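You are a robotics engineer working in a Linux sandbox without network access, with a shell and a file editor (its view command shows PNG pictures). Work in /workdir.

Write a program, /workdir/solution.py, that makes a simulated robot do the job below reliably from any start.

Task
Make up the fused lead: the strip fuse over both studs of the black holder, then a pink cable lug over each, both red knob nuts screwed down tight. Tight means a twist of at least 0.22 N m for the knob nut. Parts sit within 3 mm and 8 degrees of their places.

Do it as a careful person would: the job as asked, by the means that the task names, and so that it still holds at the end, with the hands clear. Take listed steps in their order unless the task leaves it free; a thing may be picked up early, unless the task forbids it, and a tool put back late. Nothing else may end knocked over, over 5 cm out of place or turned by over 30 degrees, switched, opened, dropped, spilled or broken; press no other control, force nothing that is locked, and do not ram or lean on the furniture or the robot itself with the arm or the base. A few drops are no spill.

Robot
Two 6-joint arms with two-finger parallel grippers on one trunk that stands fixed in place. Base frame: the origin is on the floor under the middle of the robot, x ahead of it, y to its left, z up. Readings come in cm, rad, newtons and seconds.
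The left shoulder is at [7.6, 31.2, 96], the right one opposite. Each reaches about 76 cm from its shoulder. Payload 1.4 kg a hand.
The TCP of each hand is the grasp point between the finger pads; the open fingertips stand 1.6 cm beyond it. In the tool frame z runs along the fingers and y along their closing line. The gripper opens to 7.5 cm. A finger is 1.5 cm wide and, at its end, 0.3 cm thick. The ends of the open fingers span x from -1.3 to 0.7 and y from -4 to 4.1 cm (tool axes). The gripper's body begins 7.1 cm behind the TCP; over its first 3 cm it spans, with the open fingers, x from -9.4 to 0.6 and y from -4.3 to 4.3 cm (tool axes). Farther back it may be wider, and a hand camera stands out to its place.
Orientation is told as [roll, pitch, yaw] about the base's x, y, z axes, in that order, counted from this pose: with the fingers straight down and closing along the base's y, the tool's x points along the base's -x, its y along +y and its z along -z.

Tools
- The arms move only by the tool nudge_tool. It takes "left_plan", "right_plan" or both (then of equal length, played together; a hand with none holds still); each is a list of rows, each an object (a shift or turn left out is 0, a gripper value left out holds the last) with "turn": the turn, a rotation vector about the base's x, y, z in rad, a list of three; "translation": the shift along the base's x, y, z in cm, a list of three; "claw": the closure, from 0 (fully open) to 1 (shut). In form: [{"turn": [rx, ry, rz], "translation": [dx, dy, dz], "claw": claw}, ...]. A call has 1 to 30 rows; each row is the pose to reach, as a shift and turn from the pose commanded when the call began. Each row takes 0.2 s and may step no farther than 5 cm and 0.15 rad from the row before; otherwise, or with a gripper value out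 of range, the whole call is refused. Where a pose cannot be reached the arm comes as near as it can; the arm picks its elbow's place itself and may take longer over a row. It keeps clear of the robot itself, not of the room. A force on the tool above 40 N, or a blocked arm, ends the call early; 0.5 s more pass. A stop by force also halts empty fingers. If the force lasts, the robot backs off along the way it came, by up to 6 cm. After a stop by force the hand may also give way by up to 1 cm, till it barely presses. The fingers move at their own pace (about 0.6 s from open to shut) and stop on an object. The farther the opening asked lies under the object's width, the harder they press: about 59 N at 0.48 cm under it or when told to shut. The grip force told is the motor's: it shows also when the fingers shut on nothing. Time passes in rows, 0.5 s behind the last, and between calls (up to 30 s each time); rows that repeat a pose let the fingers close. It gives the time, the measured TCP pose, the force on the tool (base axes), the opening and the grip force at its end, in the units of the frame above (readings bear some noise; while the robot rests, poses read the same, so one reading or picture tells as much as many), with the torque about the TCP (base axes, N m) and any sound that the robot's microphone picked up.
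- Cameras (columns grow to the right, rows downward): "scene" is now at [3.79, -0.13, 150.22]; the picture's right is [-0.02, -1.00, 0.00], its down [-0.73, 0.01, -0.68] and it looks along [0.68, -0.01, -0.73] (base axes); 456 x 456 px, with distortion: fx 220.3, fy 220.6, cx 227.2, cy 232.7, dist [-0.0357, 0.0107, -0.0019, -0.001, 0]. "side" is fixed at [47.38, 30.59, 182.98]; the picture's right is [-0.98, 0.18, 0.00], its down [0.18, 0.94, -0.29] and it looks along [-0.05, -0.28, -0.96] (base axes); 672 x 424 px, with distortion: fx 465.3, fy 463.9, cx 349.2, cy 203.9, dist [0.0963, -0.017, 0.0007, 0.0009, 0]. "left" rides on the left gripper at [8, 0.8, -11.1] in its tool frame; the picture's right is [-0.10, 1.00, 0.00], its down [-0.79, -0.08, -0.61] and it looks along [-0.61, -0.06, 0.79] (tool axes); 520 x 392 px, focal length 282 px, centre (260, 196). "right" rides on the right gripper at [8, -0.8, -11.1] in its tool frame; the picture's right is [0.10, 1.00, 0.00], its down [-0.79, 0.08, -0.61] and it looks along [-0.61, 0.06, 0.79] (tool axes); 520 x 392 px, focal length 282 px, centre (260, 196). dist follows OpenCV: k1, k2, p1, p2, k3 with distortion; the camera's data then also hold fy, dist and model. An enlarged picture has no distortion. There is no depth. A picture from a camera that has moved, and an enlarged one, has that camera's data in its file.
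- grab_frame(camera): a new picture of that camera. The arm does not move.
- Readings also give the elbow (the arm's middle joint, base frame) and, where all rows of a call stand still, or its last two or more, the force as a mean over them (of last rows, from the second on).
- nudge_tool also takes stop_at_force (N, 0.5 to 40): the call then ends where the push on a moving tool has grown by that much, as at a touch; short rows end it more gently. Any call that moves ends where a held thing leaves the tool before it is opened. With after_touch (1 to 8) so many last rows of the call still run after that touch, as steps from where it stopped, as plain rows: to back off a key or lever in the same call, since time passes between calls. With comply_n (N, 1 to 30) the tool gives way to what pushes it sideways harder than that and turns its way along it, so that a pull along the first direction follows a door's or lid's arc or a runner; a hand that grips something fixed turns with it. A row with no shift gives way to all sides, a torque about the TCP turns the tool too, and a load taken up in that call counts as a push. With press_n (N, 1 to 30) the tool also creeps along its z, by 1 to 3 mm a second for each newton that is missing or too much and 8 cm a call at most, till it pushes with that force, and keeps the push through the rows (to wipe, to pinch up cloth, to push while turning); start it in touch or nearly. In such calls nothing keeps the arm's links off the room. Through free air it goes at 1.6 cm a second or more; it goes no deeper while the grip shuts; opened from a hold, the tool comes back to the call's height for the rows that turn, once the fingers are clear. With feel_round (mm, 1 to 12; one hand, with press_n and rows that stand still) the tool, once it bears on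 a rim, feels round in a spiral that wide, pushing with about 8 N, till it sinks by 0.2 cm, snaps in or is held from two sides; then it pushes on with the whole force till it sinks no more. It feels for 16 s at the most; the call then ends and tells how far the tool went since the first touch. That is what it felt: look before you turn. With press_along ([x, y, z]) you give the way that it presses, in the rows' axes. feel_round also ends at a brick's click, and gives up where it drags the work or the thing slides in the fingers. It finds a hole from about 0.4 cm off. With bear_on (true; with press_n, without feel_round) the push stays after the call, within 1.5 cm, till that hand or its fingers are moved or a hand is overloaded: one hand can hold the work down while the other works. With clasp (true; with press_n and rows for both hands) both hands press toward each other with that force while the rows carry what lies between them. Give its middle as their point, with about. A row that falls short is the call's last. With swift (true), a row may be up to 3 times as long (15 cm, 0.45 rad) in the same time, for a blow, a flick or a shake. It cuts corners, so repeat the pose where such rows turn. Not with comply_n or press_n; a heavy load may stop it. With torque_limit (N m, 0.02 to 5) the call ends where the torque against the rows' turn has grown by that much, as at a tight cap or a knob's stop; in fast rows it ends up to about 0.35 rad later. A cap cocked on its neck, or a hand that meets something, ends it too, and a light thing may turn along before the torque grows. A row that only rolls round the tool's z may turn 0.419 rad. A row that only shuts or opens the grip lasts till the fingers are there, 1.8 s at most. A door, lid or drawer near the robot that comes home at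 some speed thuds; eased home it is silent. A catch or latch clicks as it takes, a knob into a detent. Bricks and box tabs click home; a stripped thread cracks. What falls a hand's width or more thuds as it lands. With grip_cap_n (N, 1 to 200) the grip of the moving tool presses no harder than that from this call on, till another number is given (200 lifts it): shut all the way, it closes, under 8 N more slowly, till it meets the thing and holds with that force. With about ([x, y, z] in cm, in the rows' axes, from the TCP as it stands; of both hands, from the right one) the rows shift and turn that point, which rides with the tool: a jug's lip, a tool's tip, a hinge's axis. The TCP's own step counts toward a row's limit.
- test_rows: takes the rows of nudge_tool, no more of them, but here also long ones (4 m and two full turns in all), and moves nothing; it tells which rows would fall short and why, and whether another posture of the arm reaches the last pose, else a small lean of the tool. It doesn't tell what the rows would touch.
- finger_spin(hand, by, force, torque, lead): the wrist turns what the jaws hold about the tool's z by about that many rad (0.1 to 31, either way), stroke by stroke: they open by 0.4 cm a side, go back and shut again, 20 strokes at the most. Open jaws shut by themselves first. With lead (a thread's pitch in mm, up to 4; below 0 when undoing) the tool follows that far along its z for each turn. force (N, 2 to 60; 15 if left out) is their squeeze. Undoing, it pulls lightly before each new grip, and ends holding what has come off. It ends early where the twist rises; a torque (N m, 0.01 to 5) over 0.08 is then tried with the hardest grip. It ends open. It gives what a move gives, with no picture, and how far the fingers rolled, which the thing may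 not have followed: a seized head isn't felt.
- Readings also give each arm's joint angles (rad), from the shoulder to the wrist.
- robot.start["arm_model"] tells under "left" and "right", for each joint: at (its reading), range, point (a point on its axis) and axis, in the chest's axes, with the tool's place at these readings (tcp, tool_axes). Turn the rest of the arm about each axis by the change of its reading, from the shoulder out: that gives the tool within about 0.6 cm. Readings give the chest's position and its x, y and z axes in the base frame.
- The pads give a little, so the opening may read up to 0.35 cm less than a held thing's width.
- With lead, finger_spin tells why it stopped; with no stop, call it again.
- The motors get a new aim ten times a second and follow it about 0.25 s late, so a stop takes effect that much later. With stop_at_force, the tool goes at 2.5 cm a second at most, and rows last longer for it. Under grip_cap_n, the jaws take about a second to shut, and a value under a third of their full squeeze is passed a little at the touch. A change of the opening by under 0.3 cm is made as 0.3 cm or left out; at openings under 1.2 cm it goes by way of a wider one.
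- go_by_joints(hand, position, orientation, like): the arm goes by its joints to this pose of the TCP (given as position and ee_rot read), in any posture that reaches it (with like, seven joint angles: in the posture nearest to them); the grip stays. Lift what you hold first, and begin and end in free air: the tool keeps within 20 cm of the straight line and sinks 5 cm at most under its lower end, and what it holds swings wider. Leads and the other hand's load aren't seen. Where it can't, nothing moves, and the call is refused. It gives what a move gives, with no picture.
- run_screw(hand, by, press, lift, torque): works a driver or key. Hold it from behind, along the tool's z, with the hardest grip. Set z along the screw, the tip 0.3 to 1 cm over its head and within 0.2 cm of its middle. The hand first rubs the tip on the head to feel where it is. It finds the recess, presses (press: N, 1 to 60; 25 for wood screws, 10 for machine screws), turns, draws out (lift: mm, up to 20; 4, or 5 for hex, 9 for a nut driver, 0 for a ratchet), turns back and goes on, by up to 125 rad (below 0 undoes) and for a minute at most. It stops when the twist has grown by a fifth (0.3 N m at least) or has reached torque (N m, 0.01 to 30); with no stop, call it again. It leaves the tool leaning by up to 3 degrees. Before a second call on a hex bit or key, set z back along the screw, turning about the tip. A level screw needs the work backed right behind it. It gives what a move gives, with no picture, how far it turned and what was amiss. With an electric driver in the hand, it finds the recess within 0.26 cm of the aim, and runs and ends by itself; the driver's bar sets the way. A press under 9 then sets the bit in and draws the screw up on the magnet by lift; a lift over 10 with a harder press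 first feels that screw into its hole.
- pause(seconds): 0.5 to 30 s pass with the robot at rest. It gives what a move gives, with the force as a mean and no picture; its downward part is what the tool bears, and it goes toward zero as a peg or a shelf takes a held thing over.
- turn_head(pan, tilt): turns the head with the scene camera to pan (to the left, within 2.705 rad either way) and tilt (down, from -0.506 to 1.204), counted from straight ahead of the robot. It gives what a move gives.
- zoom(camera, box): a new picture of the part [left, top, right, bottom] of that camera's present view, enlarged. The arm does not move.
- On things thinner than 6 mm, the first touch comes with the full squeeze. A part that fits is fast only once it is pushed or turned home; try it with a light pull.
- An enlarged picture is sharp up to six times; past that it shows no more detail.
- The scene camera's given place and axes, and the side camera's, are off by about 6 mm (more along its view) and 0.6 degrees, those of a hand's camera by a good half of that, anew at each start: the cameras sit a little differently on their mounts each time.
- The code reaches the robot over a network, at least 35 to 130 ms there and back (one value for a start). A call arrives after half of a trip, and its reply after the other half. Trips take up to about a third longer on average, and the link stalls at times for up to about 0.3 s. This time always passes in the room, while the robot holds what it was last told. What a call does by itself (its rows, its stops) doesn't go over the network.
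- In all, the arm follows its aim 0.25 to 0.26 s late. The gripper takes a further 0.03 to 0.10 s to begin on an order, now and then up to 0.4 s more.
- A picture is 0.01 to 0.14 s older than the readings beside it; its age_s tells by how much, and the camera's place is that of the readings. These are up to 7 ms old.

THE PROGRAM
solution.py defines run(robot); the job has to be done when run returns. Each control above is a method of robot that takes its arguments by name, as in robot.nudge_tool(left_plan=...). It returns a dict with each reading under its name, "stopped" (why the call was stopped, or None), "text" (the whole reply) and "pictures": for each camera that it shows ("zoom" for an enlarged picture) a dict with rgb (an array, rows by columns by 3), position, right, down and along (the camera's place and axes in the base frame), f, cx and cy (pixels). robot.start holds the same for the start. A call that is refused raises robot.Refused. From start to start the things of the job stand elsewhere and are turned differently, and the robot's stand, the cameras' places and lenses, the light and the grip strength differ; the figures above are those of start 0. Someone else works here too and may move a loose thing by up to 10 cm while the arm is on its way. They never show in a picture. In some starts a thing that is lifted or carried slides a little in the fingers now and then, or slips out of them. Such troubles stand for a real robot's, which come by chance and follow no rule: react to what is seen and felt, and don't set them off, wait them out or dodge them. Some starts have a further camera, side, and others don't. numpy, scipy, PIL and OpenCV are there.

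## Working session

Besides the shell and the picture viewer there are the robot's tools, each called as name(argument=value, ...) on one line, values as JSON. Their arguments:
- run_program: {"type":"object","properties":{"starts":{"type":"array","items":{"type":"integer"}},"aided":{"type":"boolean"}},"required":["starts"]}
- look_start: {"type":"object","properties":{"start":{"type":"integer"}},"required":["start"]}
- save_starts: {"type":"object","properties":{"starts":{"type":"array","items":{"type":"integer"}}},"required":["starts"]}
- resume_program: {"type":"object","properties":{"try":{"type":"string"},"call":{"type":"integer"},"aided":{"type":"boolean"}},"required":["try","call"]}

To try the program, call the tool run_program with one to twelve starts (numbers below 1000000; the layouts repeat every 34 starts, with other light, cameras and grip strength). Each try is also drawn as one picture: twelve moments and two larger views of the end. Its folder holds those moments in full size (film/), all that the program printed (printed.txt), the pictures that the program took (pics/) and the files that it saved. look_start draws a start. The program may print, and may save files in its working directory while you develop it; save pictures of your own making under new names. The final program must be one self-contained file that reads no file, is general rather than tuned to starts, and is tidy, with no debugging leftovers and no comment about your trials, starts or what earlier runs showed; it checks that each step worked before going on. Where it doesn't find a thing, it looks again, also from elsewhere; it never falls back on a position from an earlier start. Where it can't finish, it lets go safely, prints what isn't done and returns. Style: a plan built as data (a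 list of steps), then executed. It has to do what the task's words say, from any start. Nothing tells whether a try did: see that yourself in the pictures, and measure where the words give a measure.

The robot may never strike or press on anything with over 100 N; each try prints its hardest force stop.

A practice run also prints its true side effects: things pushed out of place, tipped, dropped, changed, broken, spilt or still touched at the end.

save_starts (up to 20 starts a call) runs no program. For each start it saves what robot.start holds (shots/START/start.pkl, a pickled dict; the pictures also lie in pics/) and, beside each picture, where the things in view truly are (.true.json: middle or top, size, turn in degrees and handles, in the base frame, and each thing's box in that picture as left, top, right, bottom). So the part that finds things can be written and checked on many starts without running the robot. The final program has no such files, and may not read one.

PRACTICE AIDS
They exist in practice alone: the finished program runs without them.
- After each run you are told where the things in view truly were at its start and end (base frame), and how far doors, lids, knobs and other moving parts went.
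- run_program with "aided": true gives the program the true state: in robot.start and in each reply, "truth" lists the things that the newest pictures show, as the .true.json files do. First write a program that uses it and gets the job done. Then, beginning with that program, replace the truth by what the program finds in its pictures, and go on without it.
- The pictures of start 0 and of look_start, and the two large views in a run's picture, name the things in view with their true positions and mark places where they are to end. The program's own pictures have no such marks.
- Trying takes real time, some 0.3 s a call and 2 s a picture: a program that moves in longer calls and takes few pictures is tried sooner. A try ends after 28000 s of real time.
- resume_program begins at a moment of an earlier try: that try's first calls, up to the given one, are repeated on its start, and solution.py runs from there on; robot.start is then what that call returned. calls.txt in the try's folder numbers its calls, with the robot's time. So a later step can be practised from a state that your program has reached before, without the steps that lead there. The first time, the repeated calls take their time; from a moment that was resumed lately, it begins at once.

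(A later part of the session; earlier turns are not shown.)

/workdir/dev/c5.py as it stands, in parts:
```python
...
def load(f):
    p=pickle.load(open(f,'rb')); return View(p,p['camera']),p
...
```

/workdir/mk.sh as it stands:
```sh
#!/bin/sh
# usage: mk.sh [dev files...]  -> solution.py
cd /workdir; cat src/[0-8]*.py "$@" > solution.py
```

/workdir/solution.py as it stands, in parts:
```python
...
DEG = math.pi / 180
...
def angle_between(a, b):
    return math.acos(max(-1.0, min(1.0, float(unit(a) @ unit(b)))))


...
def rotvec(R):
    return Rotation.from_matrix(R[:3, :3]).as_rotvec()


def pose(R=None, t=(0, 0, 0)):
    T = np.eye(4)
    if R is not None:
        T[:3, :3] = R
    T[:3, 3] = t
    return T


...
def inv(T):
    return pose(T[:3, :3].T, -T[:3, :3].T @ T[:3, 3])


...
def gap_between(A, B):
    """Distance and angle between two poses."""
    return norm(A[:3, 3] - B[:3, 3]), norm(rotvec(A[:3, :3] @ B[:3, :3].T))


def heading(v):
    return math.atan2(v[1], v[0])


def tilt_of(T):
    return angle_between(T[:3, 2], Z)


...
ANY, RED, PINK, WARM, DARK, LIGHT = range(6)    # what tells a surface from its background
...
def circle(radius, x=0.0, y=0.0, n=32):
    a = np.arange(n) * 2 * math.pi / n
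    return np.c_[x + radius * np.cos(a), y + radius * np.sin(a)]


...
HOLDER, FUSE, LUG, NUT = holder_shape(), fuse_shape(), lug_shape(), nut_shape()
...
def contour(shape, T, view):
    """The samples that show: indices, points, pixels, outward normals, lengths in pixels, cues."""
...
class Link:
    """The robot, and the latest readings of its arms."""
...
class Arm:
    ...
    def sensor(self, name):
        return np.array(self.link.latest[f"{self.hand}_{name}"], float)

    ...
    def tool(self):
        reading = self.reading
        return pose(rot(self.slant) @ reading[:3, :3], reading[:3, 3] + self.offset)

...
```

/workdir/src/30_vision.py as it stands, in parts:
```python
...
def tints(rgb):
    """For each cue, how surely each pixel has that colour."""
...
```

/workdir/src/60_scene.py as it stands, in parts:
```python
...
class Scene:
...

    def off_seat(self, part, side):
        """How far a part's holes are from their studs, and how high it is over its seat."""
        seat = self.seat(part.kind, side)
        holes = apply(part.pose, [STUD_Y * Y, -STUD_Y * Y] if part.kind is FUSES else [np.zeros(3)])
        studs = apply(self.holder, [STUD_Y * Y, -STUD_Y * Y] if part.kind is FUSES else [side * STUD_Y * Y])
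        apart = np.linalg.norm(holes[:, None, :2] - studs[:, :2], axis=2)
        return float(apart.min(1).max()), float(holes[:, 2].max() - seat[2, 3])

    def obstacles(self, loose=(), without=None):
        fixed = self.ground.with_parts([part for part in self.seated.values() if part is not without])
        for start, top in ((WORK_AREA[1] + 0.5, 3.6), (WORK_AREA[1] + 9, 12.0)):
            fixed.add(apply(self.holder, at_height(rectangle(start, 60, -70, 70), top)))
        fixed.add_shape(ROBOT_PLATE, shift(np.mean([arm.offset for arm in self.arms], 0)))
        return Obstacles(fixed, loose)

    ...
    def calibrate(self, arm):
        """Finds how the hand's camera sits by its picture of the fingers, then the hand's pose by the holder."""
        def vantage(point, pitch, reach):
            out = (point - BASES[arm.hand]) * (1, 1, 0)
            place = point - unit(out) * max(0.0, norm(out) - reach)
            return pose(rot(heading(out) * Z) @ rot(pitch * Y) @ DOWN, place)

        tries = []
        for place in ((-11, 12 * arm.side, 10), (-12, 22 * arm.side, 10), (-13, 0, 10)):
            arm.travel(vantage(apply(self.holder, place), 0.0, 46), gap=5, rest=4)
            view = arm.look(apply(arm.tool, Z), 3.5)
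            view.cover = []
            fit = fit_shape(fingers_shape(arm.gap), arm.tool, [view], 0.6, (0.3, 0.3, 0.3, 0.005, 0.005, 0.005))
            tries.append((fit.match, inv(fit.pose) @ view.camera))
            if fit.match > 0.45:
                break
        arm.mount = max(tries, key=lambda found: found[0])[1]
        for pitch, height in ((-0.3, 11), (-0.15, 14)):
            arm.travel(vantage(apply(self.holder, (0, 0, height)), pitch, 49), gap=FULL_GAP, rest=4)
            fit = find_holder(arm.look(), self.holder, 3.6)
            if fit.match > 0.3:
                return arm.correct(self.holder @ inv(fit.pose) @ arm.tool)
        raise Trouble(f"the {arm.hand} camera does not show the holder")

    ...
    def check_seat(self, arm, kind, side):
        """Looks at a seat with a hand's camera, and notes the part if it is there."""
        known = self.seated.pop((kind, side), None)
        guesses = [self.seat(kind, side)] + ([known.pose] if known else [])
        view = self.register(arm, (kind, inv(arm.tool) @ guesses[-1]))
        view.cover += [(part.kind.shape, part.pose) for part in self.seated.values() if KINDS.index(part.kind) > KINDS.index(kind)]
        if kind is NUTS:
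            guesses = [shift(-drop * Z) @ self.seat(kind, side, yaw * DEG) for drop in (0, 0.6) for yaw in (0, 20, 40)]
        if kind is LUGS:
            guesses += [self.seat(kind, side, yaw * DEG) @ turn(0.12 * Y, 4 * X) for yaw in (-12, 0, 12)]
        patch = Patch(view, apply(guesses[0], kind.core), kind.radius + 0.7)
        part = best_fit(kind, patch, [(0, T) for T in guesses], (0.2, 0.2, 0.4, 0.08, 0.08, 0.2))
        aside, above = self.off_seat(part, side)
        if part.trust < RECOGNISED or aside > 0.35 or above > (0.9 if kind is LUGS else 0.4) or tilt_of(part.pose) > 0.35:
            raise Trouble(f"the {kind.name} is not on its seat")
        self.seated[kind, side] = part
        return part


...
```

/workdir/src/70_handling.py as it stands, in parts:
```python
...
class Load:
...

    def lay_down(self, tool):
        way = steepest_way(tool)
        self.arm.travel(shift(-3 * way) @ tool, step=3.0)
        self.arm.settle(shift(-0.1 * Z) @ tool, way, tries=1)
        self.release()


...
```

```bash
cd /workdir && cat src/75_screwing* src/80_job* dev/dbg.py dev/t5.py dev/vlib.py dev/mont.py
```

```text
# ---------------------------------------------------------------- screwing down

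STROKE, PITCH = 60 * DEG, 0.125
SQUEEZE, TIGHT_TWIST = 32, 0.3    # N on the knob; N m beyond what the wrist shows while the nut runs free
SCREW_GRIPS = np.array(grips(NUT_CORE, Y, -Z, range(-48, 33, 4), 0.42, 0.45))
CABLE_GRIPS = np.array([grip for side in (1, -1) for reach in (11, 12.5)
                        for grip in grips(reach * X, side * Y, -Z, range(-45, 46, 9), 0.0, 0.53)])


def plan_screwing(scene, side):
    """The cheapest pair of a hand for the nut and one for the cable; the latter may be None."""
    nut, lug = scene.seated[NUTS, side], scene.seated[LUGS, side]
    upright = pose(rot(heading(nut.pose[:3, 0]) * Z), apply(scene.holder, (0, side * STUD_Y, TIGHT_LEVEL + 0.3)))
    tools = (upright @ np.array([pose(R) for R in turns(Z, range(0, 360, 30))]))[:, None] @ SCREW_GRIPS
    costs = tool_costs(scene.arms, tools, scene.obstacles(without=nut), hand_points(2.5, NUTS.opening))[0]
    costs = np.maximum.reduce([np.roll(costs, k, 1) for k in range(3)])[:, ::2]
    a, s, k = np.unravel_index(costs.argmin(), costs.shape)
    if costs[a, s, k] == NEVER:
        raise Trouble("no hand can turn the nut")
    best = (costs[a, s, k] + 6, scene.arms[a], tools[2 * s, k], None)
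    turner = int(side > 0)
    level = pose(rot(heading(lug.pose[:3, 0]) * Z), (*lug.pose[:2, 3], PALLET_TOP + 0.45))
    holds = level @ CABLE_GRIPS
    hold_costs = tool_costs([scene.arms[1 - turner]], holds, scene.obstacles(without=lug), hand_points(0.7, 3.2))[0][0]
    body = hand_points(0.7, 3.2)[1]
    for s, k in zip(*np.nonzero(costs[turner] < NEVER)):
        swept = np.concatenate([spread(tools[2 * s - i, k], body) for i in range(3)])
        for hold, cost in zip(holds, hold_costs + costs[turner, s, k]):
            if cost < best[0]:
                apart = np.linalg.norm(swept[:, None] - spread(hold, body), axis=2).min()
                cost += 0.4 * max(0.0, 6 - apart) if apart > 3 else NEVER
                if cost < best[0]:
                    best = (cost, scene.arms[turner], tools[2 * s, k], hold)
    return best[1], shift(-0.3 * Z) @ best[2], best[3]


def hold_cable(scene, arm, hold, side):
    """Takes the cable and holds it so that the lug lies level and along the holder."""
    planned = scene.seated[LUGS, side].pose
    arm.travel(shift(5 * Z) @ hold, gap=3.2, rest=3)
    scene.register(arm, doubt=1.2)
    arm.settle(hold, tries=2)
    arm.set_gap(0, 3, grip_cap_n=15)
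    if not 0.45 < arm.gap < 1.2:
        raise Trouble("the cable is not between the fingers")
    seat = scene.seat(LUGS, side)
    swung = turn(wrap(heading(seat[:3, 0]) - heading(planned[:3, 0])) * Z, seat[:3, 3])
    droop = np.clip(-planned[2, 0], 0.08, 0.18)
    arm.settle(turn(-droop * seat[:3, 1], apply(seat, 3.5 * X)) @ swung @ hold, Z, tries=1)


class Screwing:
    """A hand that turns a nut a sixth of a turn at a time."""

    def __init__(self, scene, arm, tool, side):
        self.scene, self.arm, self.tool, self.side = scene, arm, tool, side
        self.stud = apply(scene.holder, side * STUD_Y * Y)
        self.height = 0.0       # of the nut over the level at which it is tight
        self.drift = np.zeros(3)
        self.free_twists = []

    def look(self):
        nut = self.scene.check_seat(self.arm, NUTS, self.side)
        self.height = nut.pose[2, 3] - PALLET_TOP - TIGHT_LEVEL

    def begin(self):
        self.arm.travel(shift(6 * Z) @ self.tool, gap=NUTS.opening, rest=3)
        self.scene.register(self.arm, doubt=1.2)
        self.arm.settle(shift(2.5 * Z) @ self.tool, tries=2)
        self.look()
        self.arm.settle(shift(max(0.0, self.height) * Z) @ self.tool)

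    def stroke(self, steps):
        """Grips, turns in so many steps and goes back open; returns whether the twist rose."""
        arm, tool = self.arm, shift(max(0.0, self.height) * Z) @ self.tool
        angles, risen = np.linspace(0, -STROKE, steps + 1), False
        for first, last in zip(angles, angles[1:]):
            arm.orbit(tool, self.stud, first, last, rest=2, **({} if first else {"gap": 0, "grip_cap_n": SQUEEZE}))
            if not NUTS.widths[0] < arm.gap < NUTS.widths[1]:
                raise Trouble("the fingers have lost the knob")
            twist = arm.sensor("wrist_torque")[2]
            risen = twist - np.median(self.free_twists[-24:] or [0.15]) > TIGHT_TWIST
            if risen:
                return True
            self.free_twists.append(twist)
        self.height -= PITCH * STROKE / (2 * math.pi)
        arm.orbit(shift(self.drift) @ tool, self.stud + self.drift, last, 0, gap=NUTS.opening, rest=2)
        self.drift = np.clip(self.drift + 0.6 * (tool[:3, 3] - arm.tool[:3, 3]), -0.8, 0.8)
        return False

    def run_down(self):
        """Turns in long strokes while the nut is seen to be high, then in short steps till it is tight."""
        for _ in range(7):
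            count = min(12, int((self.height - 0.2) / PITCH * 2 * math.pi / STROKE))
            tight = any(self.stroke(1 if count > 2 else 4) for _ in range(count if count > 2 else 12))
            if tight:
                self.arm.set_gap(NUTS.opening, 2)
                self.arm.slide(shift(3.5 * Z), 0.8, rest=3)
            self.look()
            if tight:
                if self.height > 0.25:
                    raise Trouble("the nut binds before it is down")
                return
        raise Trouble("the nut does not get tight")


# ---------------------------------------------------------------- the job

class Job:
    """The steps. Each returns once it has seen its result, and raises Trouble otherwise."""

    def __init__(self, robot):
        self.scene = Scene(robot)
        self.tight = set()

    def prepare(self):
        for arm in self.scene.arms:
            arm.park(resync=True)
        self.scene.locate_holder()
        for arm in self.scene.arms:
            self.scene.calibrate(arm)
            arm.park()

    def in_the_way(self, part, kind, side):
        """Whether a loose part hinders the fitting of the fuse or of a lug with its cable."""
        scene, points = self.scene, part.points
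        if kind is LUGS:
            margin = 2.5 if part.kind is LUGS else 3.5
            return within(points, scene.holder, (-margin, margin, *sorted([2 * side, 25 * side]))).any()
        fuses = [other for other in scene.loose if other.kind is FUSES and other is not part]
        return kind is FUSES and part.kind is not FUSES and (
            within(points, scene.holder, (-2.4, 2.4, -7.3, 7.3)).any()
            or any(within(points, fuse.pose, (-1.5, 1.5, -4.4, 4.4)).any() for fuse in fuses))

    def move_for(self, part, sides, may_fit):
        scene, kind = self.scene, part.kind
        yaws = {FUSES: (0,), LUGS: (0, 10, -10, 20, -20), NUTS: (0, 20, 40)}[kind]
        seats = [(scene.seat(kind, side, yaw * DEG), abs(yaw) / 8 * (kind is LUGS)) for side in sides for yaw in yaws]
        others = [other for other in scene.loose if other is not part]
        return plan_move(part, seats, scene.arms, scene.obstacles(others), scene.obstacles(), scene.holder, may_fit)

    def next_move(self, kind, side):
        """Clears the way first; of the parts that could be fitted, one that is in the way goes first."""
        scene = self.scene
        hindering = [part for part in scene.loose if self.in_the_way(part, kind, side)]
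        moves = [self.move_for(part, [side], True) for part in scene.loose if part.kind is kind]
        move = min(filter(None, moves), key=lambda m: m.cost - 3 * any(m.part is p for p in hindering), default=None)
        for part in hindering:
            if not move or part is not move.part:
                aside = self.move_for(part, [s for s in (1, -1) if (part.kind, s) not in scene.seated], False)
                if aside:
                    return aside, False
        if not move:
            raise Trouble(f"no {kind.name} is to be seen within reach")
        return move, True

    def fit(self, kind, side):
        scene = self.scene
        for _ in range(10):
            scene.survey()
            if (kind, side) in scene.seated:
                return
            move, may_fit = self.next_move(kind, side)
            for _ in range(3):
                if approach(scene, move):
                    break
                arm, move = move.arm, self.move_for(move.part, [side] if may_fit else [1, -1], may_fit)
                if not move:
                    raise Trouble("the part lies out of reach")
                if move.arm is not arm:
                    arm.park()
            carry_out(scene, move, side)
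            if move.fits:
                return
        raise Trouble(f"the {kind.name} does not come to lie as it should")

    def tighten(self, side):
        scene = self.scene
        for arm in scene.arms:
            arm.park()
        arm, tool, hold = plan_screwing(scene, side)
        helper = next(other for other in scene.arms if other is not arm)
        if hold is not None:
            hold_cable(scene, helper, hold, side)
        screwing = Screwing(scene, arm, tool, side)
        screwing.begin()
        screwing.run_down()
        self.tight.add(side)
        arm.park()
        self.clear_hands()

    def clear_hands(self, resync=False):
        for arm in self.scene.arms:
            if arm.tool[2, 3] < CARRY_LEVEL - 3:
                arm.set_gap(min(FULL_GAP, arm.gap + 1.3), 2, grip_cap_n=200)
                arm.slide(shift(5 * Z), 1.0)
            arm.park(resync)


PLAN = [
    ("find the holder and calibrate the hands", Job.prepare, ()),
    ("put the fuse over both studs", Job.fit, (FUSES, 0)),
    ("put a lug over the left stud", Job.fit, (LUGS, 1)),
    ("put a lug over the right stud", Job.fit, (LUGS, -1)),
    ("start a nut on the left stud", Job.fit, (NUTS, 1)),
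    ("start a nut on the right stud", Job.fit, (NUTS, -1)),
    ("screw the left nut down tight", Job.tighten, (1,)),
    ("screw the right nut down tight", Job.tighten, (-1,)),
    ("clear the hands", Job.clear_hands, ()),
]
ATTEMPTS = 6


def run(robot):
    job = Job(robot)
    for index, (name, step, arguments) in enumerate(PLAN):
        for _ in range(ATTEMPTS):
            try:
                step(job, *arguments)
                break
            except Trouble as trouble:
                print(f"{name}: {trouble}")
                job.clear_hands(resync=True)
        else:
            print("Not done:", "; ".join(name for name, _, _ in PLAN[index:-1]))
            return
    print("The fused lead is made up.")
# ---- DEV ONLY
import pickle
np.set_printoptions(precision=2,suppress=True,linewidth=200)
DBG={'n':0,'truth':{}}
def draw(view,items,k=1):
    im=cv2.resize(view.rgb[...,::-1].copy(),None,fx=k,fy=k,interpolation=cv2.INTER_CUBIC)
    for sh,T,*c in items:
        _,_,px,n,l,cues=contour(sh,T,view)
        for p in px: cv2.circle(im,tuple(int(round(v*16)) for v in (p+0.5)*k-0.5),10,c[0] if c else (0,255,0),-1,cv2.LINE_AA,4)
    return im
def snap(name,view,items=()):
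    DBG['n']+=1
    cv2.imwrite(f"d{DBG['n']:03d}_{name}.jpg",draw(view,items))
    pickle.dump(dict(rgb=view.rgb,f=view.f,cx=view.middle[0]+.5,cy=view.middle[1]+.5,camera=view.camera,poses=[i[1] for i in items],cover=[c[1] for c in view.cover]),open(f"d{DBG['n']:03d}_{name}.pkl",'wb'))
def things(reply):
    t=reply.get('truth')
    if isinstance(t,dict):
        t=[x for v in t.values() for x in (v['things'] if isinstance(v,dict) else v if isinstance(v,list) else [])]
    return t or []
def tru(link,names=('strip fuse','crimped ring lug','knob nut'),cam='side'):
    o=link.call('grab_frame',camera=cam)
    print('   truth',[(t['name'][:7],t['centre'],t['yaw'],t['tilt']) for t in things(o) if t['name'] in names])
    return o
def p6(T): return f"{T[:3,3]} {np.degrees(rotvec(T))}"
_call=Link.call
def _counted(self,control,**k):
    DBG['calls']=DBG.get('calls',0)+1; return _call(self,control,**k)
Link.call=_counted
def _register():
    import sys,types
    m=sys.modules['devmod']=types.ModuleType('devmod')
    for k,v in list(globals().items()):
        if isinstance(v,type) and 'run_path' in v.__module__ or getattr(v,'__module__','')=='devmod':
            v.__module__='devmod'; setattr(m,k,v)
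def ckpt(name,link,*state):
    _register(); r=link.robot; link.robot=None
    pickle.dump((link,state),open(f'ckpt_{name}.pkl','wb')); link.robot=r
    print('CKPT',name,'call',DBG['calls'])
def unckpt(path,robot):
    _register(); link,state=pickle.load(open(path,'rb')); link.robot=robot; return link,state
import sys; sys.path.insert(0,'/workdir/dev')
from vlib import *
names={'strip fuse':FUSES,'crimped ring lug':LUGS,'knob nut':NUTS}
class Rb: start=pickle.load(open('/workdir/shots/0/start.pkl','rb'))
def desc(m):
    if not m: return 'NONE'
    def d(T): q=m.arm.joints_for(T); return f"lean{angle_between(T[:3,2],-Z)/DEG:.0f}/side{math.asin(T[2,1])/DEG:.0f}/{'cam' if T[2,0]<0 else 'body'}/room{room(q):.2f}"
    return f"{m.arm.hand} {d(m.part.pose@m.grip)} -> {'FIT' if m.fits else apply(m.goal,m.part.kind.core)[:2].round()} tilt{tilt_of(m.goal)/DEG:.0f} {d(m.goal@m.grip)} c{m.cost:.1f}"
if __name__=='__main__':
  for d in sorted(glob.glob('/workdir/runs/020_start*'),key=lambda s:int(s.split('start')[1])):
    D=pickle.load(open(d+'/survey.pkl','rb')); s=d.split('start')[1]
    if len(sys.argv)>1 and s not in sys.argv[1:]: continue
    job=Job(Rb); sc=job.scene; halves=[mkview(p) for p in D['halves']]
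    t,p=[z for z in D['zooms'] if z[0]['name']=='strip fuse holder'][0]
    H=fit_shape(HOLDER,holder_guesses(halves)[0],[mkview(p)],.6,(1,1,.01,.001,.001,.1)).pose; sc.holder=H; sc.ground=fixture(H)
    for a in sc.arms: a.offset=np.r_[H[:2,3]-t['centre'][:2],0]
    dark=from_above(halves,DARK,80)
    for t,p in D['zooms']:
        if t['name'] in names:
            part=sc.close_up(names[t['name']],lambda *a:mkview(p),np.array(t['centre']))
            if not part: part=Part(NUTS,pose(rot(-math.pi/2*Z)@rot(math.pi/2*X),np.array(t['centre'])+(1.2,0,0)))
            if part.kind is LUGS: part.cable=trace_cable(part.pose,dark,sc.ground)
            sc.loose.append(part)
    print('==',s,H[:2,3].round())
    for _,step,args in PLAN[1:6]:
        for i in range(6):
            t0=time.time(); m,_=job.next_move(*args); p=m.part
            if not m.fits or m.cost>2: print(' ',args[0].name,args[1],'|',p.kind.name,p.core[:2].round(),f"t{tilt_of(p.pose)/DEG:.0f}",desc(m),f"{time.time()-t0:.1f}s")
            p.pose=m.goal
            if tilt_of(m.goal)<.8: p.pose=shift(-(m.goal[2,3]-79.4)*Z*(not m.fits))@turn(swing(m.goal[:3,2],Z),m.goal[:3,3])@m.goal
            if p.kind is LUGS: p.cable=apply(p.pose,np.arange(5,22)[:,None]*X+.5*Z); p.cable[:,2]=np.maximum(79.9,p.cable[:,2]-np.arange(17)*.25)
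            if m.fits: sc.loose=[q for q in sc.loose if q is not p]; sc.seated[args]=p; break
    for side in (1,-1):
        t0=time.time(); a,T,h=plan_screwing(sc,side); print('  screw',side,a.hand,f"lean{angle_between(T[:3,2],-Z)/DEG:.0f}",None if h is None else f"hold lean{angle_between(h[:3,2],-Z)/DEG:.0f} x{h[:2,0].round(1)}",f"{time.time()-t0:.1f}s")
import glob,pickle,json,sys,time,os
for f in sorted(glob.glob('/workdir/src/[0-8]*.py')): exec(compile(open(f).read(),f,'exec'))
from mont import mont
np.set_printoptions(precision=3,suppress=True,linewidth=200)
def cam_of(p):
    R=np.c_[p['right'],p['down'],p['along']]; u,_,vt=np.linalg.svd(R); return pose(u@vt,p['position'])
def mkview(p): return View(p,cam_of(p))
def draw(view,items,k=1):
    im=cv2.resize(view.rgb[...,::-1].copy(),None,fx=k,fy=k,interpolation=cv2.INTER_CUBIC)
    for sh,T,*c in items:
        _,_,px,n,l,cues=contour(sh,T,view)
        for p in px: cv2.circle(im,tuple(int(round(v*16)) for v in (p+0.5)*k-0.5),10,c[0] if c else (0,255,0),-1,cv2.LINE_AA,4)
    return im
import sys,cv2,numpy as np
def mont(files,out,cols,scale=1.0,labels=None):
    ims=[cv2.imread(f) if isinstance(f,str) else f for f in files]
    ims=[cv2.resize(i,None,fx=scale,fy=scale,interpolation=cv2.INTER_AREA if scale<1 else cv2.INTER_CUBIC) for i in ims]
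    h=max(i.shape[0] for i in ims); w=max(i.shape[1] for i in ims)
    rows=(len(ims)+cols-1)//cols
    M=np.zeros((rows*h,cols*w,3),np.uint8)
    for k,i in enumerate(ims):
        r,c=divmod(k,cols); M[r*h:r*h+i.shape[0],c*w:c*w+i.shape[1]]=i
        l=labels[k] if labels else (files[k].split('/')[-1] if isinstance(files[k],str) else str(k))
        cv2.putText(M,str(l),(c*w+3,r*h+14),0,0.5,(0,255,255),1)
    cv2.imwrite(out,M)
if __name__=='__main__':
    mont(sys.argv[4:],sys.argv[1],int(sys.argv[2]),float(sys.argv[3]))
```

```bash
cd /workdir && ls runs | tail -5 && ls runs/019* && cat shots/24/pics/*scene*.true.json | head -c 1800; cat dev/x7.py
```

```text
020_start74
020_start78
020_start80
020_start82
020_start84
calls.txt
ckpt_nut.pkl
d001_fingers.jpg
d001_fingers.pkl
d002_holder.jpg
d002_holder.pkl
d003_fuse.jpg
d003_fuse.pkl
d004_fuse.jpg
d004_fuse.pkl
d005_fuse_held.jpg
d005_fuse_held.pkl
d006_holder.jpg
d006_holder.pkl
d007_fuse.jpg
d007_fuse.pkl
d008_holder.jpg
d008_holder.pkl
d009_fuse.jpg
d009_fuse.pkl
d010_fuse_down.jpg
d010_fuse_down.pkl
d011_lug.jpg
d011_lug.pkl
d012_lug.jpg
d012_lug.pkl
d013_lug_held.jpg
d013_lug_held.pkl
d014_holder.jpg
d014_holder.pkl
d015_lug.jpg
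d015_lug.pkl
d016_holder.jpg
d016_holder.pkl
d017_lug.jpg
d017_lug.pkl
d018_holder.jpg
d018_holder.pkl
d019_lug.jpg
d019_lug.pkl
d020_holder.jpg
d020_holder.pkl
d021_lug.jpg
d021_lug.pkl
d022_lug_down.jpg
d022_lug_down.pkl
d023_after.jpg
d023_after.pkl
d024_fingers.jpg
d024_fingers.pkl
d025_holder.jpg
d025_holder.pkl
d026_nut.jpg
d026_nut.pkl
d027_nut.jpg
d027_nut.pkl
d028_nut_held.jpg
d028_nut_held.pkl
d029_fingers.jpg
d029_fingers.pkl
d030_holder.jpg
d030_holder.pkl
d031_cable.jpg
d031_cable.pkl
d032_cable.jpg
d032_cable.pkl
d033_holder.jpg
d033_holder.pkl
d034_nut.jpg
d034_nut.pkl
d035_holder.jpg
d035_holder.pkl
d036_nut.jpg
d036_nut.pkl
d037_holder.jpg
d037_holder.pkl
d038_nut.jpg
d038_nut.pkl
d039_holder.jpg
d039_holder.pkl
d040_nut.jpg
d040_nut.pkl
d041_nut_down.jpg
d041_nut_down.pkl
film
film.png
pics
printed.txt
solution.py
{"time_s": 0.0, "things": [{"name": "strip fuse", "centre": [44.5, -17.0, 80.9], "size": [8.4, 2.3, 1.4], "yaw": -90.0, "tilt": 0, "foot_top_z": [80.2, 81.6], "box": [258, 208, 281, 215]}, {"name": "crimped ring lug", "centre": [36.7, 3.0, 80.0], "size": [5.5, 2.0, 1.3], "yaw": 90.0, "tilt": 0, "foot_top_z": [79.4, 80.7], "box": [209, 229, 224, 234]}, {"name": "crimped ring lug", "centre": [32.9, -16.2, 80.0], "size": [5.5, 2.0, 1.3], "yaw": 30.0, "tilt": 0, "foot_top_z": [79.4, 80.7], "box": [264, 234, 276, 248]}, {"name": "knob nut", "centre": [39.3, 20.5, 80.6], "size": [2.9, 2.9, 2.4], "yaw": -43.0, "tilt": 0, "foot_top_z": [79.4, 81.8]}, {"name": "knob nut", "centre": [27.1, 5.3, 80.6], "size": [2.9, 2.9, 2.4], "yaw": 32.0, "tilt": 0, "foot_top_z": [79.4, 81.8], "box": [204, 250, 213, 260]}, {"name": "short power cable", "centre": [42.4, -10.6, 79.9], "corners": [[49.6, -6.5, 79.8], [49.6, -6.5, 79.8], [35.3, -14.8, 80.0], [35.3, -14.8, 80.0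]], "top_z": 80.0, "box": [241, 201, 266, 235]}, {"name": "short power cable", "centre": [36.8, 14.0, 79.9], "corners": [[36.8, 5.8, 80.0], [36.9, 22.3, 79.8], [36.9, 22.3, 79.8], [36.8, 5.8, 80.0]], "top_z": 80.0, "box": [167, 230, 209, 233]}, {"name": "fused lead pallet", "centre": [37.0, 2.0, 79.1], "size": [60.0, 25.0, 2.3], "yaw": -90.0, "tilt": 0, "foot_top_z": [78.0, 80.3], "box": [131, 203, 306, 265]}, {"name": "strip fuse holder", "centre": [42.5, 2.0, 81.3], "size": [14.6, 4.4, 3.9], "yaw": -90.0, "tilt": 0, "foot_top_z": [79.4, 83.3], "box": [204, 211, 239, 223]}, {"name": "direction switch", "centre": [61.1, 24.1, 82.6], "handles": [[61.1, 24.1, 82.9]], "moves": "slides", "axis": [0.12, -0.99, 0.0], "now": 0.0, "shut_open": [0.0, 0.9]}, {"name": "electric screwdriver", "centre": [61.5, 23.8, 80.2], "size": [24.0, 5.0def arc(arm,T0,stud,a0,a1,dz=0,step=.12,rest=2,**o):
    n=int(abs(a1-a0)/step)+1
    qs=np.array([arm.joints_for(shift(dz*Z)@turn(a*Z,stud)@T0) for a in np.linspace(a0,a1,n+1)])
    d=np.gradient(qs,axis=0); ff=FRICTION*np.clip(d/.004,-1,1)
    arm.through(list(qs+ff),angle=.145,rest=rest,**o)
def trs(link,y=6):
    o=link.call('grab_frame',camera='side')
    print('   ',[(t['name'][:4],t['centre'],t['yaw'],t['tilt']) for t in things(o) if t['name'] in('knob nut','crimped ring lug') and abs(t['centre'][1]-y)<4 and t['centre'][2]>81.5])
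def run(robot):
    import io,contextlib
    with contextlib.redirect_stdout(io.StringIO()): link,(L,R,H,held)=first(robot)
    print('calls',DBG['calls'])
    stud=apply(H,(0,STUD_Y,0))
    G=pose(yawed(math.pi/2,.5),stud+(0,13,0.9))@shift(-FINGER_TIP*Z)
    print('room',room(L.joints_for(G)))
    L.move(shift(5*Z)@G,gap=3.5); L.settle(G); snap('cable',L.look())
    L.set_gap(0,7,grip_cap_n=15); print('cable gap',L.gap); L.settle(shift(2*Z)@G,Z,tries=1); trs(link); snap('cable',L.look())
    seat=pose(rot(70*DEG*Z),(0,STUD_Y,STUD_TOP-.3))
    with contextlib.redirect_stdout(io.StringIO()): held=place(R,NUT,held,H,seat,(0,0,1.2),2.2,'nut',[(FUSE,shift(PAD_TOP*Z))],push=0.5)
    trs(link); print(p6(inv(H@seat)@R.tool@held))
    T0=H@seat@inv(held); A=-60*DEG
    arc(R,T0,stud,0,A,-.2); trs(link)
    T0=H@seat@pose(yawed(0,-.35),(0,0,1.5))@shift(-FINGER_TIP*Z); fix=np.zeros(3)
    for i in range(45):
        T0=shift(-.0208*Z)@T0
        R.set_gap(4.2,3)
        arc(R,shift(fix)@T0,stud+fix,A,0,0); e=R.tool[:3,3]-T0[:3,3]; fix-=.6*e
        R.set_gap(0,5,grip_cap_n=25)
        try: arc(R,T0,stud,0,A,0,torque_limit=.3); stop=None
        except Trouble as t: stop=t
        if i%3==0 or stop: print(i,e,R.sensor('wrist_torque')[2],R.gap,R.sensor('gripper_force'),stop,end=''); trs(link)
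        if stop and i>20: break
    print(link.latest['text'])
    for i in range(6):
        R.slide(turn(-1.5*DEG*Z,stud),rest=3); print(R.sensor('wrist_torque'),R.gap,end=''); trs(link)
    R.set_gap(4.2,3); R.slide(shift(6*Z),1); L.set_gap(3.5); L.slide(shift(6*Z),1); trs(link)
```

```bash
cd /workdir && cat > dev/log.py <<'EOF'
# ---- DEV ONLY: logging round the real program
import pickle, time, functools, traceback
np.set_printoptions(precision=2,suppress=True,linewidth=200)
DBG={'n':0,'calls':0,'depth':0,'t':0.0,'truth':{},'snap':True}
LOGF=open('log.txt','w')
def log(*a):
    print(f"{DBG['calls']:4d} {DBG['t']:6.0f} "+'  '*DBG['depth']+' '.join(str(x) for x in a),file=LOGF,flush=True)
def p6(T): return f"{T[:3,3]} y{heading(T[:3,0])/DEG:.0f} t{tilt_of(T)/DEG:.0f}"
def ptool(T): return f"{T[:3,3]} lean{angle_between(T[:3,2],-Z)/DEG:.0f} side{math.asin(T[2,1])/DEG:.0f} x{heading(-T[:3,0])/DEG:.0f}{'cam' if T[2,0]<0 else 'body'}"
def snap(name,view,items=()):
    DBG['n']+=1
    if DBG['snap']:
        im=view.rgb[...,::-1].copy()
        for sh,T in items:
            for p in contour(sh,T,view)[2]: cv2.circle(im,tuple(int(round(v*16)) for v in p),8,(0,255,0),-1,cv2.LINE_AA,4)
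        cv2.imwrite(f"d{DBG['n']:03d}_{name}.jpg",im,[cv2.IMWRITE_JPEG_QUALITY,85])
        pickle.dump(dict(png=cv2.imencode('.jpg',view.rgb,[cv2.IMWRITE_JPEG_QUALITY,98,cv2.IMWRITE_JPEG_SAMPLING_FACTOR,cv2.IMWRITE_JPEG_SAMPLING_FACTOR_444])[1],f=view.f,cx=view.middle[0]+.5,cy=view.middle[1]+.5,camera=view.camera,poses=[i[1] for i in items],
             cover=[({id(HOLDER):'HOLDER',id(FUSE):'FUSE',id(LUG):'LUG',id(NUT):'NUT',id(ROBOT_PLATE):'ROBOT_PLATE'}.get(id(c[0]),getattr(c[0],'gap',None)),c[1]) for c in view.cover]),open(f"d{DBG['n']:03d}_{name}.pkl",'wb'))
    return f"d{DBG['n']:03d}"
_fs=fingers_shape
def fingers_shape(gap):
    s=_fs(gap); s.gap=gap; return s
def things(reply):
    t=reply.get('truth')
    if isinstance(t,dict):
        t=[x for v in t.values() for x in (v['things'] if isinstance(v,dict) else v if isinstance(v,list) else [])]
    return t or []
NAMES={'strip fuse':'F','crimped ring lug':'L','knob nut':'N','strip fuse holder':'H'}
def truth(link):
    if 'truth' not in link.robot.start: return
    seen=[]
    for t in things(link.latest_any):
        if t['name'] in NAMES:
            s=f"{NAMES[t['name']]}{t['centre']}y{t['yaw']:.0f}t{t['tilt']}".replace(' ','')
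            if s not in seen: seen.append(s)
    log('truth',*seen)
_call=Link.call
def _counted(self,control,**k):
    DBG['calls']+=1
    try: r=_call(self,control,**k)
    except Trouble as t: log('REFUSED',t); raise
    DBG['t']=r.get('time',DBG['t']); DBG['link']=self
    if things(r): self.latest_any=r
    if r.get('stopped') or any('out of reach' in key for key in r): log('STOP',control,r['stopped'],[ (key,r[key]) for key in r if 'out of reach' in key])
    if 'sound' in r['text'].lower() or 'thud' in r['text']: log('SOUND',[l for l in r['text'].splitlines() if 'sound' in l.lower() or 'thud' in l])
    return r
Link.call=_counted; Link.latest_any={}
def traced(owner,name,before=None,after=None):
    f=owner.get(name) if isinstance(owner,dict) else getattr(owner,name,None)
    if f is None: return
    @functools.wraps(f)
    def g(*a,**k):
        if before: log(name,before(*a,**k)); DBG['depth']+=1
        try: r=f(*a,**k)
        except Trouble as t:
            if not getattr(t,'logged',0): log('TROUBLE in',name,':',t); t.logged=1
            raise
        finally:
            if before: DBG['depth']-=1
        if after:
            s=after(r,*a,**k)
            if s is not None: log(name,'->',s)
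        return r
    if isinstance(owner,dict): owner[name]=g
    else: setattr(owner,name,g)
G=globals()
def ppart(p): return 'None' if p is None else f"{p.kind.name} {p6(p.pose)} tr{p.trust:.2f}"
def pmove(m): return 'None' if not m else f"{m.part.kind.name} {m.arm.hand} from {ptool(m.part.pose@m.grip)} {'FIT' if m.fits else 'REST'} {ptool(m.goal@m.grip)} c{m.cost:.1f}"
traced(G,'best_fit',after=lambda r,kind,patch,*a,**k: None if DBG.get('quiet') else snap(kind.name,patch.view,[(kind.shape,r.pose)])+' '+ppart(r))
traced(G,'find_holder',after=lambda r,view,guess,doubt: snap('holder',view,[(HOLDER,r.pose)])+f" m{r.match:.2f} shown{r.shown:.0f} d{r.pose[:3,3]-guess[:3,3]} {np.degrees(rotvec(r.pose@inv(guess)))}")
_identify=identify
def identify(kind,view,pixel,ground,guesses=(),finalists=4):
    DBG['quiet']=finalists<4
    try: return _identify(kind,view,pixel,ground,guesses,finalists)
    finally: DBG['quiet']=False
traced(Scene,'calibrate',lambda s,a:a.hand,lambda r,s,a:f"slant{np.degrees(a.slant)} off{a.offset} mount{a.mount[:3,3]}")
traced(Scene,'locate_holder',after=lambda r,s:p6(s.holder))
def _sv(r,s,*a):
    truth(s.link); return f"loose {[ppart(p) for p in s.loose]} seated {[(k.name,sd) for k,sd in s.seated]}"
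traced(Scene,'survey',lambda s,*a:'',_sv)
traced(Scene,'search',lambda s,k,*a:k.name)
def _cs(r,s,a,k,side,*x,**kw):
    truth(s.link); return f"{np.array(s.off_seat(r,side))}" if r else None
traced(Scene,'check_seat',lambda s,a,k,side,*x,**kw:f"{k.name} {side}",_cs)
traced(Scene,'off_seat',after=lambda r,*a:np.array(r))
traced(Job,'next_move',after=lambda r,*a:pmove(r[0] if isinstance(r,tuple) else r))
traced(G,'approach',lambda s,m:pmove(m),lambda r,*a:r)
traced(G,'pick',lambda *a:'',lambda r,*a:f"gap {r.arm.gap} f {r.arm.sensor('gripper_force')}")
traced(Load,'measure',after=lambda r,l,*a,**k:f"gap {l.arm.gap} slip {(l.grip@l.held)[:3,3]} {np.degrees(rotvec(l.grip@l.held))}")
traced(Load,'release',lambda l,*a:''); traced(Load,'lay_down',lambda l,*a:'')
traced(G,'line_up',lambda *a:''); traced(G,'put_on',lambda *a:'')
traced(Arm,'settle',after=lambda r,a,goal,*x,**k:f"{a.hand} miss {a.tool[:3,3]-goal[:3,3]} {gap_between(a.tool,goal)[1]/DEG:.1f}")
traced(G,'plan_screwing',after=lambda r,*a:f"{r[0].hand} {ptool(r[1])} hold {None if r[2] is None else ptool(r[2])}")
traced(G,'hold_cable',lambda *a:'',lambda r,s,a,*x:f"gap {a.gap}")
traced(Screwing,'begin',lambda *a:'')
traced(Screwing,'stroke',after=lambda r,s,*a:f"{r} gap{getattr(s,'gripped',0)} tw{np.array(s.free_twists[-(a[0] if a else 1):])} now{s.arm.sensor('wrist_torque')[2]} h{s.height:.2f} drift{s.drift}")
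for n in('prepare','fit','tighten','clear_hands','verify'): traced(Job,n,lambda j,*a,**k:[getattr(x,'name',x) for x in a])
def _register():
    import sys,types
    m=sys.modules['devmod']=types.ModuleType('devmod')
    for k,v in list(globals().items()):
        if isinstance(v,type) and ('run_path' in v.__module__ or v.__module__ in('devmod',__name__)):
            v.__module__='devmod'; setattr(m,k,v)
SHARED={'FUSES':FUSES,'LUGS':LUGS,'NUTS':NUTS}
class _P(pickle.Pickler):
    def persistent_id(self,o): return next((k for k,v in SHARED.items() if v is o),None)
class _U(pickle.Unpickler):
    def persistent_load(self,k): return SHARED[k]
def ckpt(job):
    _register(); link=job.scene.link; SHARED['robot']=link.robot
    _P(open(f"ckpt_{DBG['calls']}.pkl",'wb')).dump(job); log('CKPT')
def unckpt(path,robot):
    _register(); SHARED['robot']=robot; return _U(open(path,'rb')).load()
RESUME=None
def _step(f):
    def g(job,*a,**k):
        ckpt(job); return f(job,*a,**k)
    return g
for n in('fit','tighten'): setattr(Job,n,_step(getattr(Job,n)))
PLAN=[(row[0],getattr(Job,row[1].__name__),*row[2:]) for row in PLAN]
_run=run
def run(robot):
    t0=time.time()
    if RESUME:
        job=unckpt(f"/workdir/runs/{RESUME[0]}/ckpt_{RESUME[1]}.pkl",robot); DBG['calls']=RESUME[1]; G['Job']=lambda robot:job
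    try: _run(robot)
    finally: print(f"[calls {DBG['calls']} time {DBG['t']:.0f} real {time.time()-t0:.0f}]")
EOF
./mk.sh dev/log.py && python3 -c "
import runpy; runpy.run_path('solution.py')" && rm -f log.txt
```

```text
(no output)
```

run_program(starts=[58], aided=true)

```text
start 58: the program ran to its end; ended at 176 s after 104 calls; force stops 0; side effects: none; picture: runs/021_start58/film.png
truly, at the start (base frame, cm): strip fuse middle [44.5, -17.0, 80.9], turned -90.0 degrees; crimped ring lug middle [36.7, 3.0, 80.0], turned 90.0 degrees; crimped ring lug middle [32.9, -16.2, 80.0], turned 30.0 degrees; knob nut middle [39.3, 20.5, 80.6], turned -43.0 degrees; knob nut middle [27.1, 5.3, 80.6], turned 32.0 degrees; short power cable middle [36.8, 14.0, 79.9]; fused lead pallet middle [37.0, 2.0, 79.1], turned -90.0 degrees; short power cable middle [42.4, -10.6, 79.9]; strip fuse holder middle [42.5, 2.0, 81.3], turned -90.0 degrees; direction switch middle [61.1, 24.1, 82.6], slid to 0.0 (shut 0.0, open 0.9); electric screwdriver middle [61.5, 23.8, 80.2], turned -83.0 degrees
truly, at the end (base frame, cm): strip fuse middle [44.5, -17.0, 80.9], turned -90.0 degrees; crimped ring lug middle [36.7, 3.0, 80.0], turned 90.0 degrees; crimped ring lug middle [32.9, -16.2, 80.0], turned 30.0 degrees; knob nut middle [39.3, 20.5, 80.6], turned -43.0 degrees; knob nut middle [27.1, 5.3, 80.6], turned 32.0 degrees
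truly, parts that move: direction switch slides from 0 (shut) to 9 (open) mm: 0 at the start, 0 to 0 on the way, 0 at the end; screwdriver trigger turns from 0 (shut) to 6 (open) degrees: -0 at the start, -0 to -0 on the way, -0 at the end; torque ring turns from -60 (shut) to 60 (open) degrees: -0 at the start, -0 to -0 on the way, -0 at the end; screwdriver bit turns from 0 (shut) to 360 (open) degrees: -0 at the start, -0 to -0 on the way, -0 at the end; air screwdriver bit turns from 0 (shut) to 360 (open) degrees: -0 at the start, -0 to -0 on the way, -0 at the end
put the fuse over both studs: the fuse is no longer where it was
put the fuse over both studs: the fuse is no longer where it was
put the fuse over both studs: the fuse is no longer where it was
put the fuse over both studs: the fuse is no longer where it was
put the fuse over both studs: the fuse is no longer where it was
put the fuse over both studs: the fuse is no longer where it was
Not done: put the fuse over both studs; put a lug over the left stud; put a lug over the right stud; start a nut on the left stud; start a nut on the right stud; screw the left nut down tight; screw the right nut down tight
[calls 104 time 176 real 149]
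```

```bash
cd /workdir/runs/021_start58 && head -48 log.txt | cut -c1-260
```

```text
   0      0 prepare []
   9     12   locate_holder -> [44.49  1.43 79.4 ] y0 t0
   9     12   calibrate left
  13     22     find_holder -> d001 m0.64 shown64 d[-1.82  0.37  0.29] [ 1.12 -0.67 -0.02]
  13     22   calibrate -> slant[-1.12  0.67  0.02] off[ 1.96 -0.14 -0.31] mount[  7.68   0.85 -10.12]
  14     30   calibrate right
  18     38     find_holder -> d002 m0.69 shown78 d[-2.22  1.3   0.43] [ 1.   -0.03 -0.75]
  18     38   calibrate -> slant[-1.    0.03  0.75] off[ 2.25 -1.07 -0.4 ] mount[  7.58  -0.53 -10.96]
  20     46 CKPT
  20     46 fit ['fuse', 0]
  20     46   survey 
  23     46     best_fit -> d003 fuse [ 46.41 -17.87  80.55] y-1 t4 tr0.93
  24     46     best_fit -> d004 lug [38.63  0.71 79.36] y90 t1 tr1.03
  25     46     best_fit -> d005 lug [ 33.19 -17.82  79.33] y30 t1 tr1.01
  26     46     best_fit -> d006 nut [41.13 20.13 79.54] y19 t3 tr0.95
  27     46     best_fit -> d007 nut [28.73  4.73 79.6 ] y30 t3 tr0.84
  27     46   truth F[44.5,-17.0,80.9]y-90t0 L[36.7,3.0,80.0]y90t0 L[32.9,-16.2,80.0]y30t0 N[39.3,20.5,80.6]y-43t0 N[27.1,5.3,80.6]y32t0
  27     46   survey -> loose ['fuse [ 46.41 -17.87  80.55] y-1 t4 tr0.93', 'lug [38.63  0.71 79.36] y90 t1 tr1.03', 'lug [ 33.19 -17.82  79.33] y30 t1 tr1.01', 'nut [41.13 20.13 79.54] y19 t3 tr0.95', 'nut [28.73  4.73 79.6 ] y30 t3 tr0.84'] seated []
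  27     46   next_move -> fuse right from [ 46.3  -18.02  82.45] lean8 side-3 x89cam FIT [44.49  1.21 83.54] lean10 side0 x90cam c1.0
  27     46   approach fuse right from [ 46.3  -18.02  82.45] lean8 side-3 x89cam FIT [44.49  1.21 83.54] lean10 side0 x90cam c1.0
  29     57     TROUBLE in approach : the fuse is no longer where it was
  29     57 clear_hands []
  34     68 CKPT
  34     68 fit ['fuse', 0]
  34     68   survey 
  37     68     best_fit -> d008 fuse [ 46.4  -17.87  80.55] y-1 t4 tr0.93
  38     68     best_fit -> d009 lug [38.62  0.71 79.36] y90 t1 tr1.03
  39     68     best_fit -> d010 lug [ 33.19 -17.82  79.34] y30 t1 tr1.01
  40     68     best_fit -> d011 nut [41.13 20.13 79.54] y19 t3 tr0.95
  41     68     best_fit -> d012 nut [28.73  4.74 79.59] y32 t2 tr0.83
  41     68   truth F[44.5,-17.0,80.9]y-90t0 L[36.7,3.0,80.0]y90t0 L[32.9,-16.2,80.0]y30t0 N[39.3,20.5,80.6]y-43t0 N[27.1,5.3,80.6]y32t0
  41     68   survey -> loose ['fuse [ 46.4  -17.87  80.55] y-1 t4 tr0.93', 'lug [38.62  0.71 79.36] y90 t1 tr1.03', 'lug [ 33.19 -17.82  79.34] y30 t1 tr1.01', 'nut [41.13 20.13 79.54] y19 t3 tr0.95', 'nut [28.73  4.74 79.59] y32 t2 tr0.83'] seated []
  41     68   next_move -> fuse right from [ 46.29 -18.02  82.45] lean8 side-3 x89cam FIT [44.49  1.21 83.54] lean10 side0 x90cam c1.0
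  41     68   approach fuse right from [ 46.29 -18.02  82.45] lean8 side-3 x89cam FIT [44.49  1.21 83.54] lean10 side0 x90cam c1.0
  43     79     TROUBLE in approach : the fuse is no longer where it was
  43     79 clear_hands []
  48     90 CKPT
  48     90 fit ['fuse', 0]
  48     90   survey 
  51     90     best_fit -> d013 fuse [ 46.4  -17.87  80.56] y-1 t4 tr0.93
  52     90     best_fit -> d014 lug [38.63  0.71 79.36] y90 t1 tr1.03
  53     90     best_fit -> d015 lug [ 33.18 -17.82  79.33] y30 t1 tr1.01
  54     90     best_fit -> d016 nut [41.13 20.13 79.54] y19 t3 tr0.95
  55     90     best_fit -> d017 nut [28.74  4.73 79.59] y30 t3 tr0.84
  55     90   truth F[44.5,-17.0,80.9]y-90t0 L[36.7,3.0,80.0]y90t0 L[32.9,-16.2,80.0]y30t0 N[39.3,20.5,80.6]y-43t0 N[27.1,5.3,80.6]y32t0
  55     90   survey -> loose ['fuse [ 46.4  -17.87  80.56] y-1 t4 tr0.93', 'lug [38.63  0.71 79.36] y90 t1 tr1.03', 'lug [ 33.18 -17.82  79.33] y30 t1 tr1.01', 'nut [41.13 20.13 79.54] y19 t3 tr0.95', 'nut [28.74  4.73 79.59] y30 t3 tr0.84'] seated []
  55     90   next_move -> fuse right from [ 46.29 -18.02  82.45] lean8 side-3 x89cam FIT [44.49  1.21 83.54] lean10 side0 x90cam c1.0
  55     90   approach fuse right from [ 46.29 -18.02  82.45] lean8 side-3 x89cam FIT [44.49  1.21 83.54] lean10 side0 x90cam c1.0
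```

```bash
cd /workdir/runs/021_start58 && ls pics | head -30; sed -n 27,31p calls.txt | cut -c1-200; python3 ../../dev/mont.py /tmp/m.png 3 1 d001_holder.jpg d003_fuse.jpg $(ls pics/*.png | sed -n '17,17p')
```

```text
000_left.json
000_left.png
000_right.json
000_right.png
000_scene.json
000_scene.png
000_side.json
000_side.png
008_scene.json
008_scene.png
009_zoom.json
009_zoom.png
010_zoom.json
010_zoom.png
011_zoom.json
011_zoom.png
014_zoom.json
014_zoom.png
016_left.json
016_left.png
021_zoom.json
021_zoom.png
023_right.json
023_right.png
027_zoom.json
027_zoom.png
028_zoom.json
028_zoom.png
029_zoom.json
029_zoom.png
27 49.9 s zoom
28 56.9 s nudge_tool
29 57.0 s zoom
30 57.8 s go_by_joints
31 59.0 s nudge_tool
```

```bash
cd /workdir/runs/021_start58 && ls pics/*.png | sed -n '16,24p' ; python3 ../../dev/mont.py /tmp/m.png 3 1 d001_holder.jpg d003_fuse.jpg pics/036_zoom.png 2>&1 | tail -1
```

```text
pics/030_zoom.png
pics/031_zoom.png
pics/032_zoom.png
pics/033_zoom.png
pics/036_zoom.png
pics/043_zoom.png
pics/044_zoom.png
pics/045_zoom.png
pics/046_zoom.png
```

View /tmp/m.png

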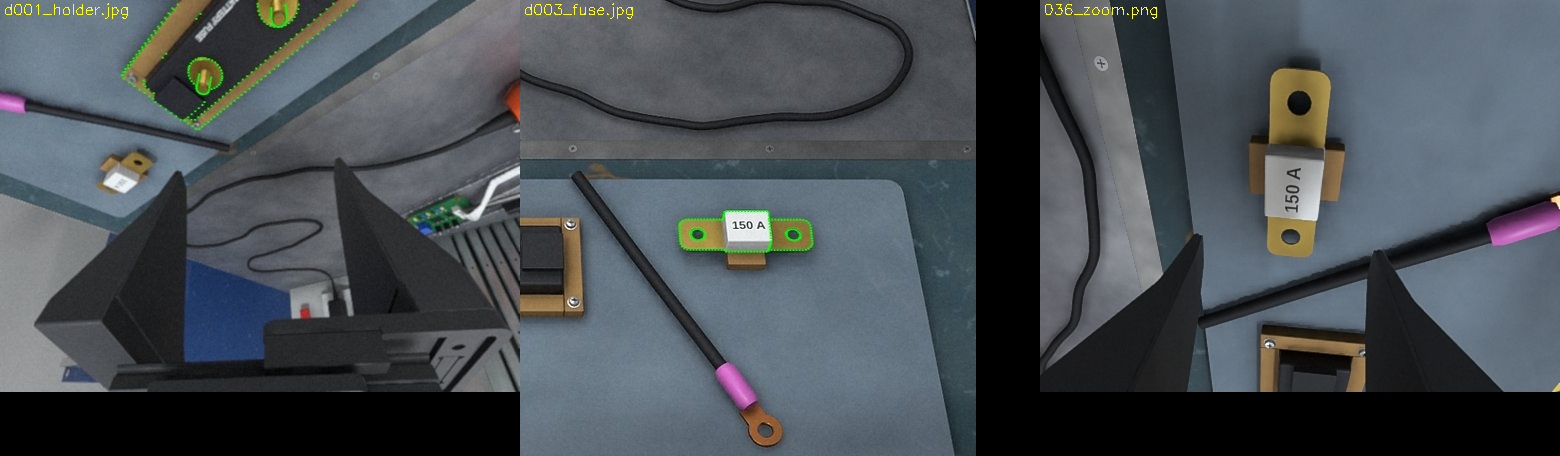

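```bash
cd /workdir && cat > /tmp/a.py <<'EOF'
import sys; sys.path.insert(0,'/workdir/dev')
from vlib import *
fs=['runs/021_start58/pics/036_zoom.png']+sorted(glob.glob('runs/01[2-9]_*/d00[34]_fuse.pkl'))[:6]
ims=[]
for f in fs:
    rgb=cv2.imread(f)[...,::-1].copy() if f.endswith('png') else pickle.load(open(f,'rb'))['rgb']
    s=cv2.GaussianBlur(rgb.astype(np.float32)/255,(0,0),.8); h,sv,v=cv2.split(cv2.cvtColor(s,cv2.COLOR_RGB2HSV))
    print(f,np.percentile(v,[50,80,95,99.5]),tints(s)[LIGHT].max())
rgb=cv2.imread(fs[0])[...,::-1].copy(); s=cv2.GaussianBlur(rgb.astype(np.float32)/255,(0,0),.8); hsv=cv2.cvtColor(s,cv2.COLOR_RGB2HSV)
print(hsv[175,240],hsv[200,235],hsv[100,380],hsv[100,260])
EOF
python3 /tmp/a.py
```

```text
runs/021_start58/pics/036_zoom.png [0.45  0.52  0.558 0.74 ] 1.0
runs/012_start24/d003_fuse.pkl [0.477 0.61  0.775 0.967] 1.0
runs/012_start24/d004_fuse.pkl [0.44  0.581 0.699 0.868] 1.0
runs/013_start58/d003_fuse.pkl [0.478 0.603 0.759 0.974] 1.0
runs/013_start58/d004_fuse.pkl [0.469 0.614 0.732 0.921] 1.0
runs/014_start58/d003_fuse.pkl [0.479 0.603 0.757 0.974] 1.0
runs/014_start58/d004_fuse.pkl [0.431 0.567 0.68  0.855] 1.0
[67.757  0.014  0.575] [38.153  0.011  0.611] [208.407   0.217   0.526] [197.178   0.216   0.082]
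```

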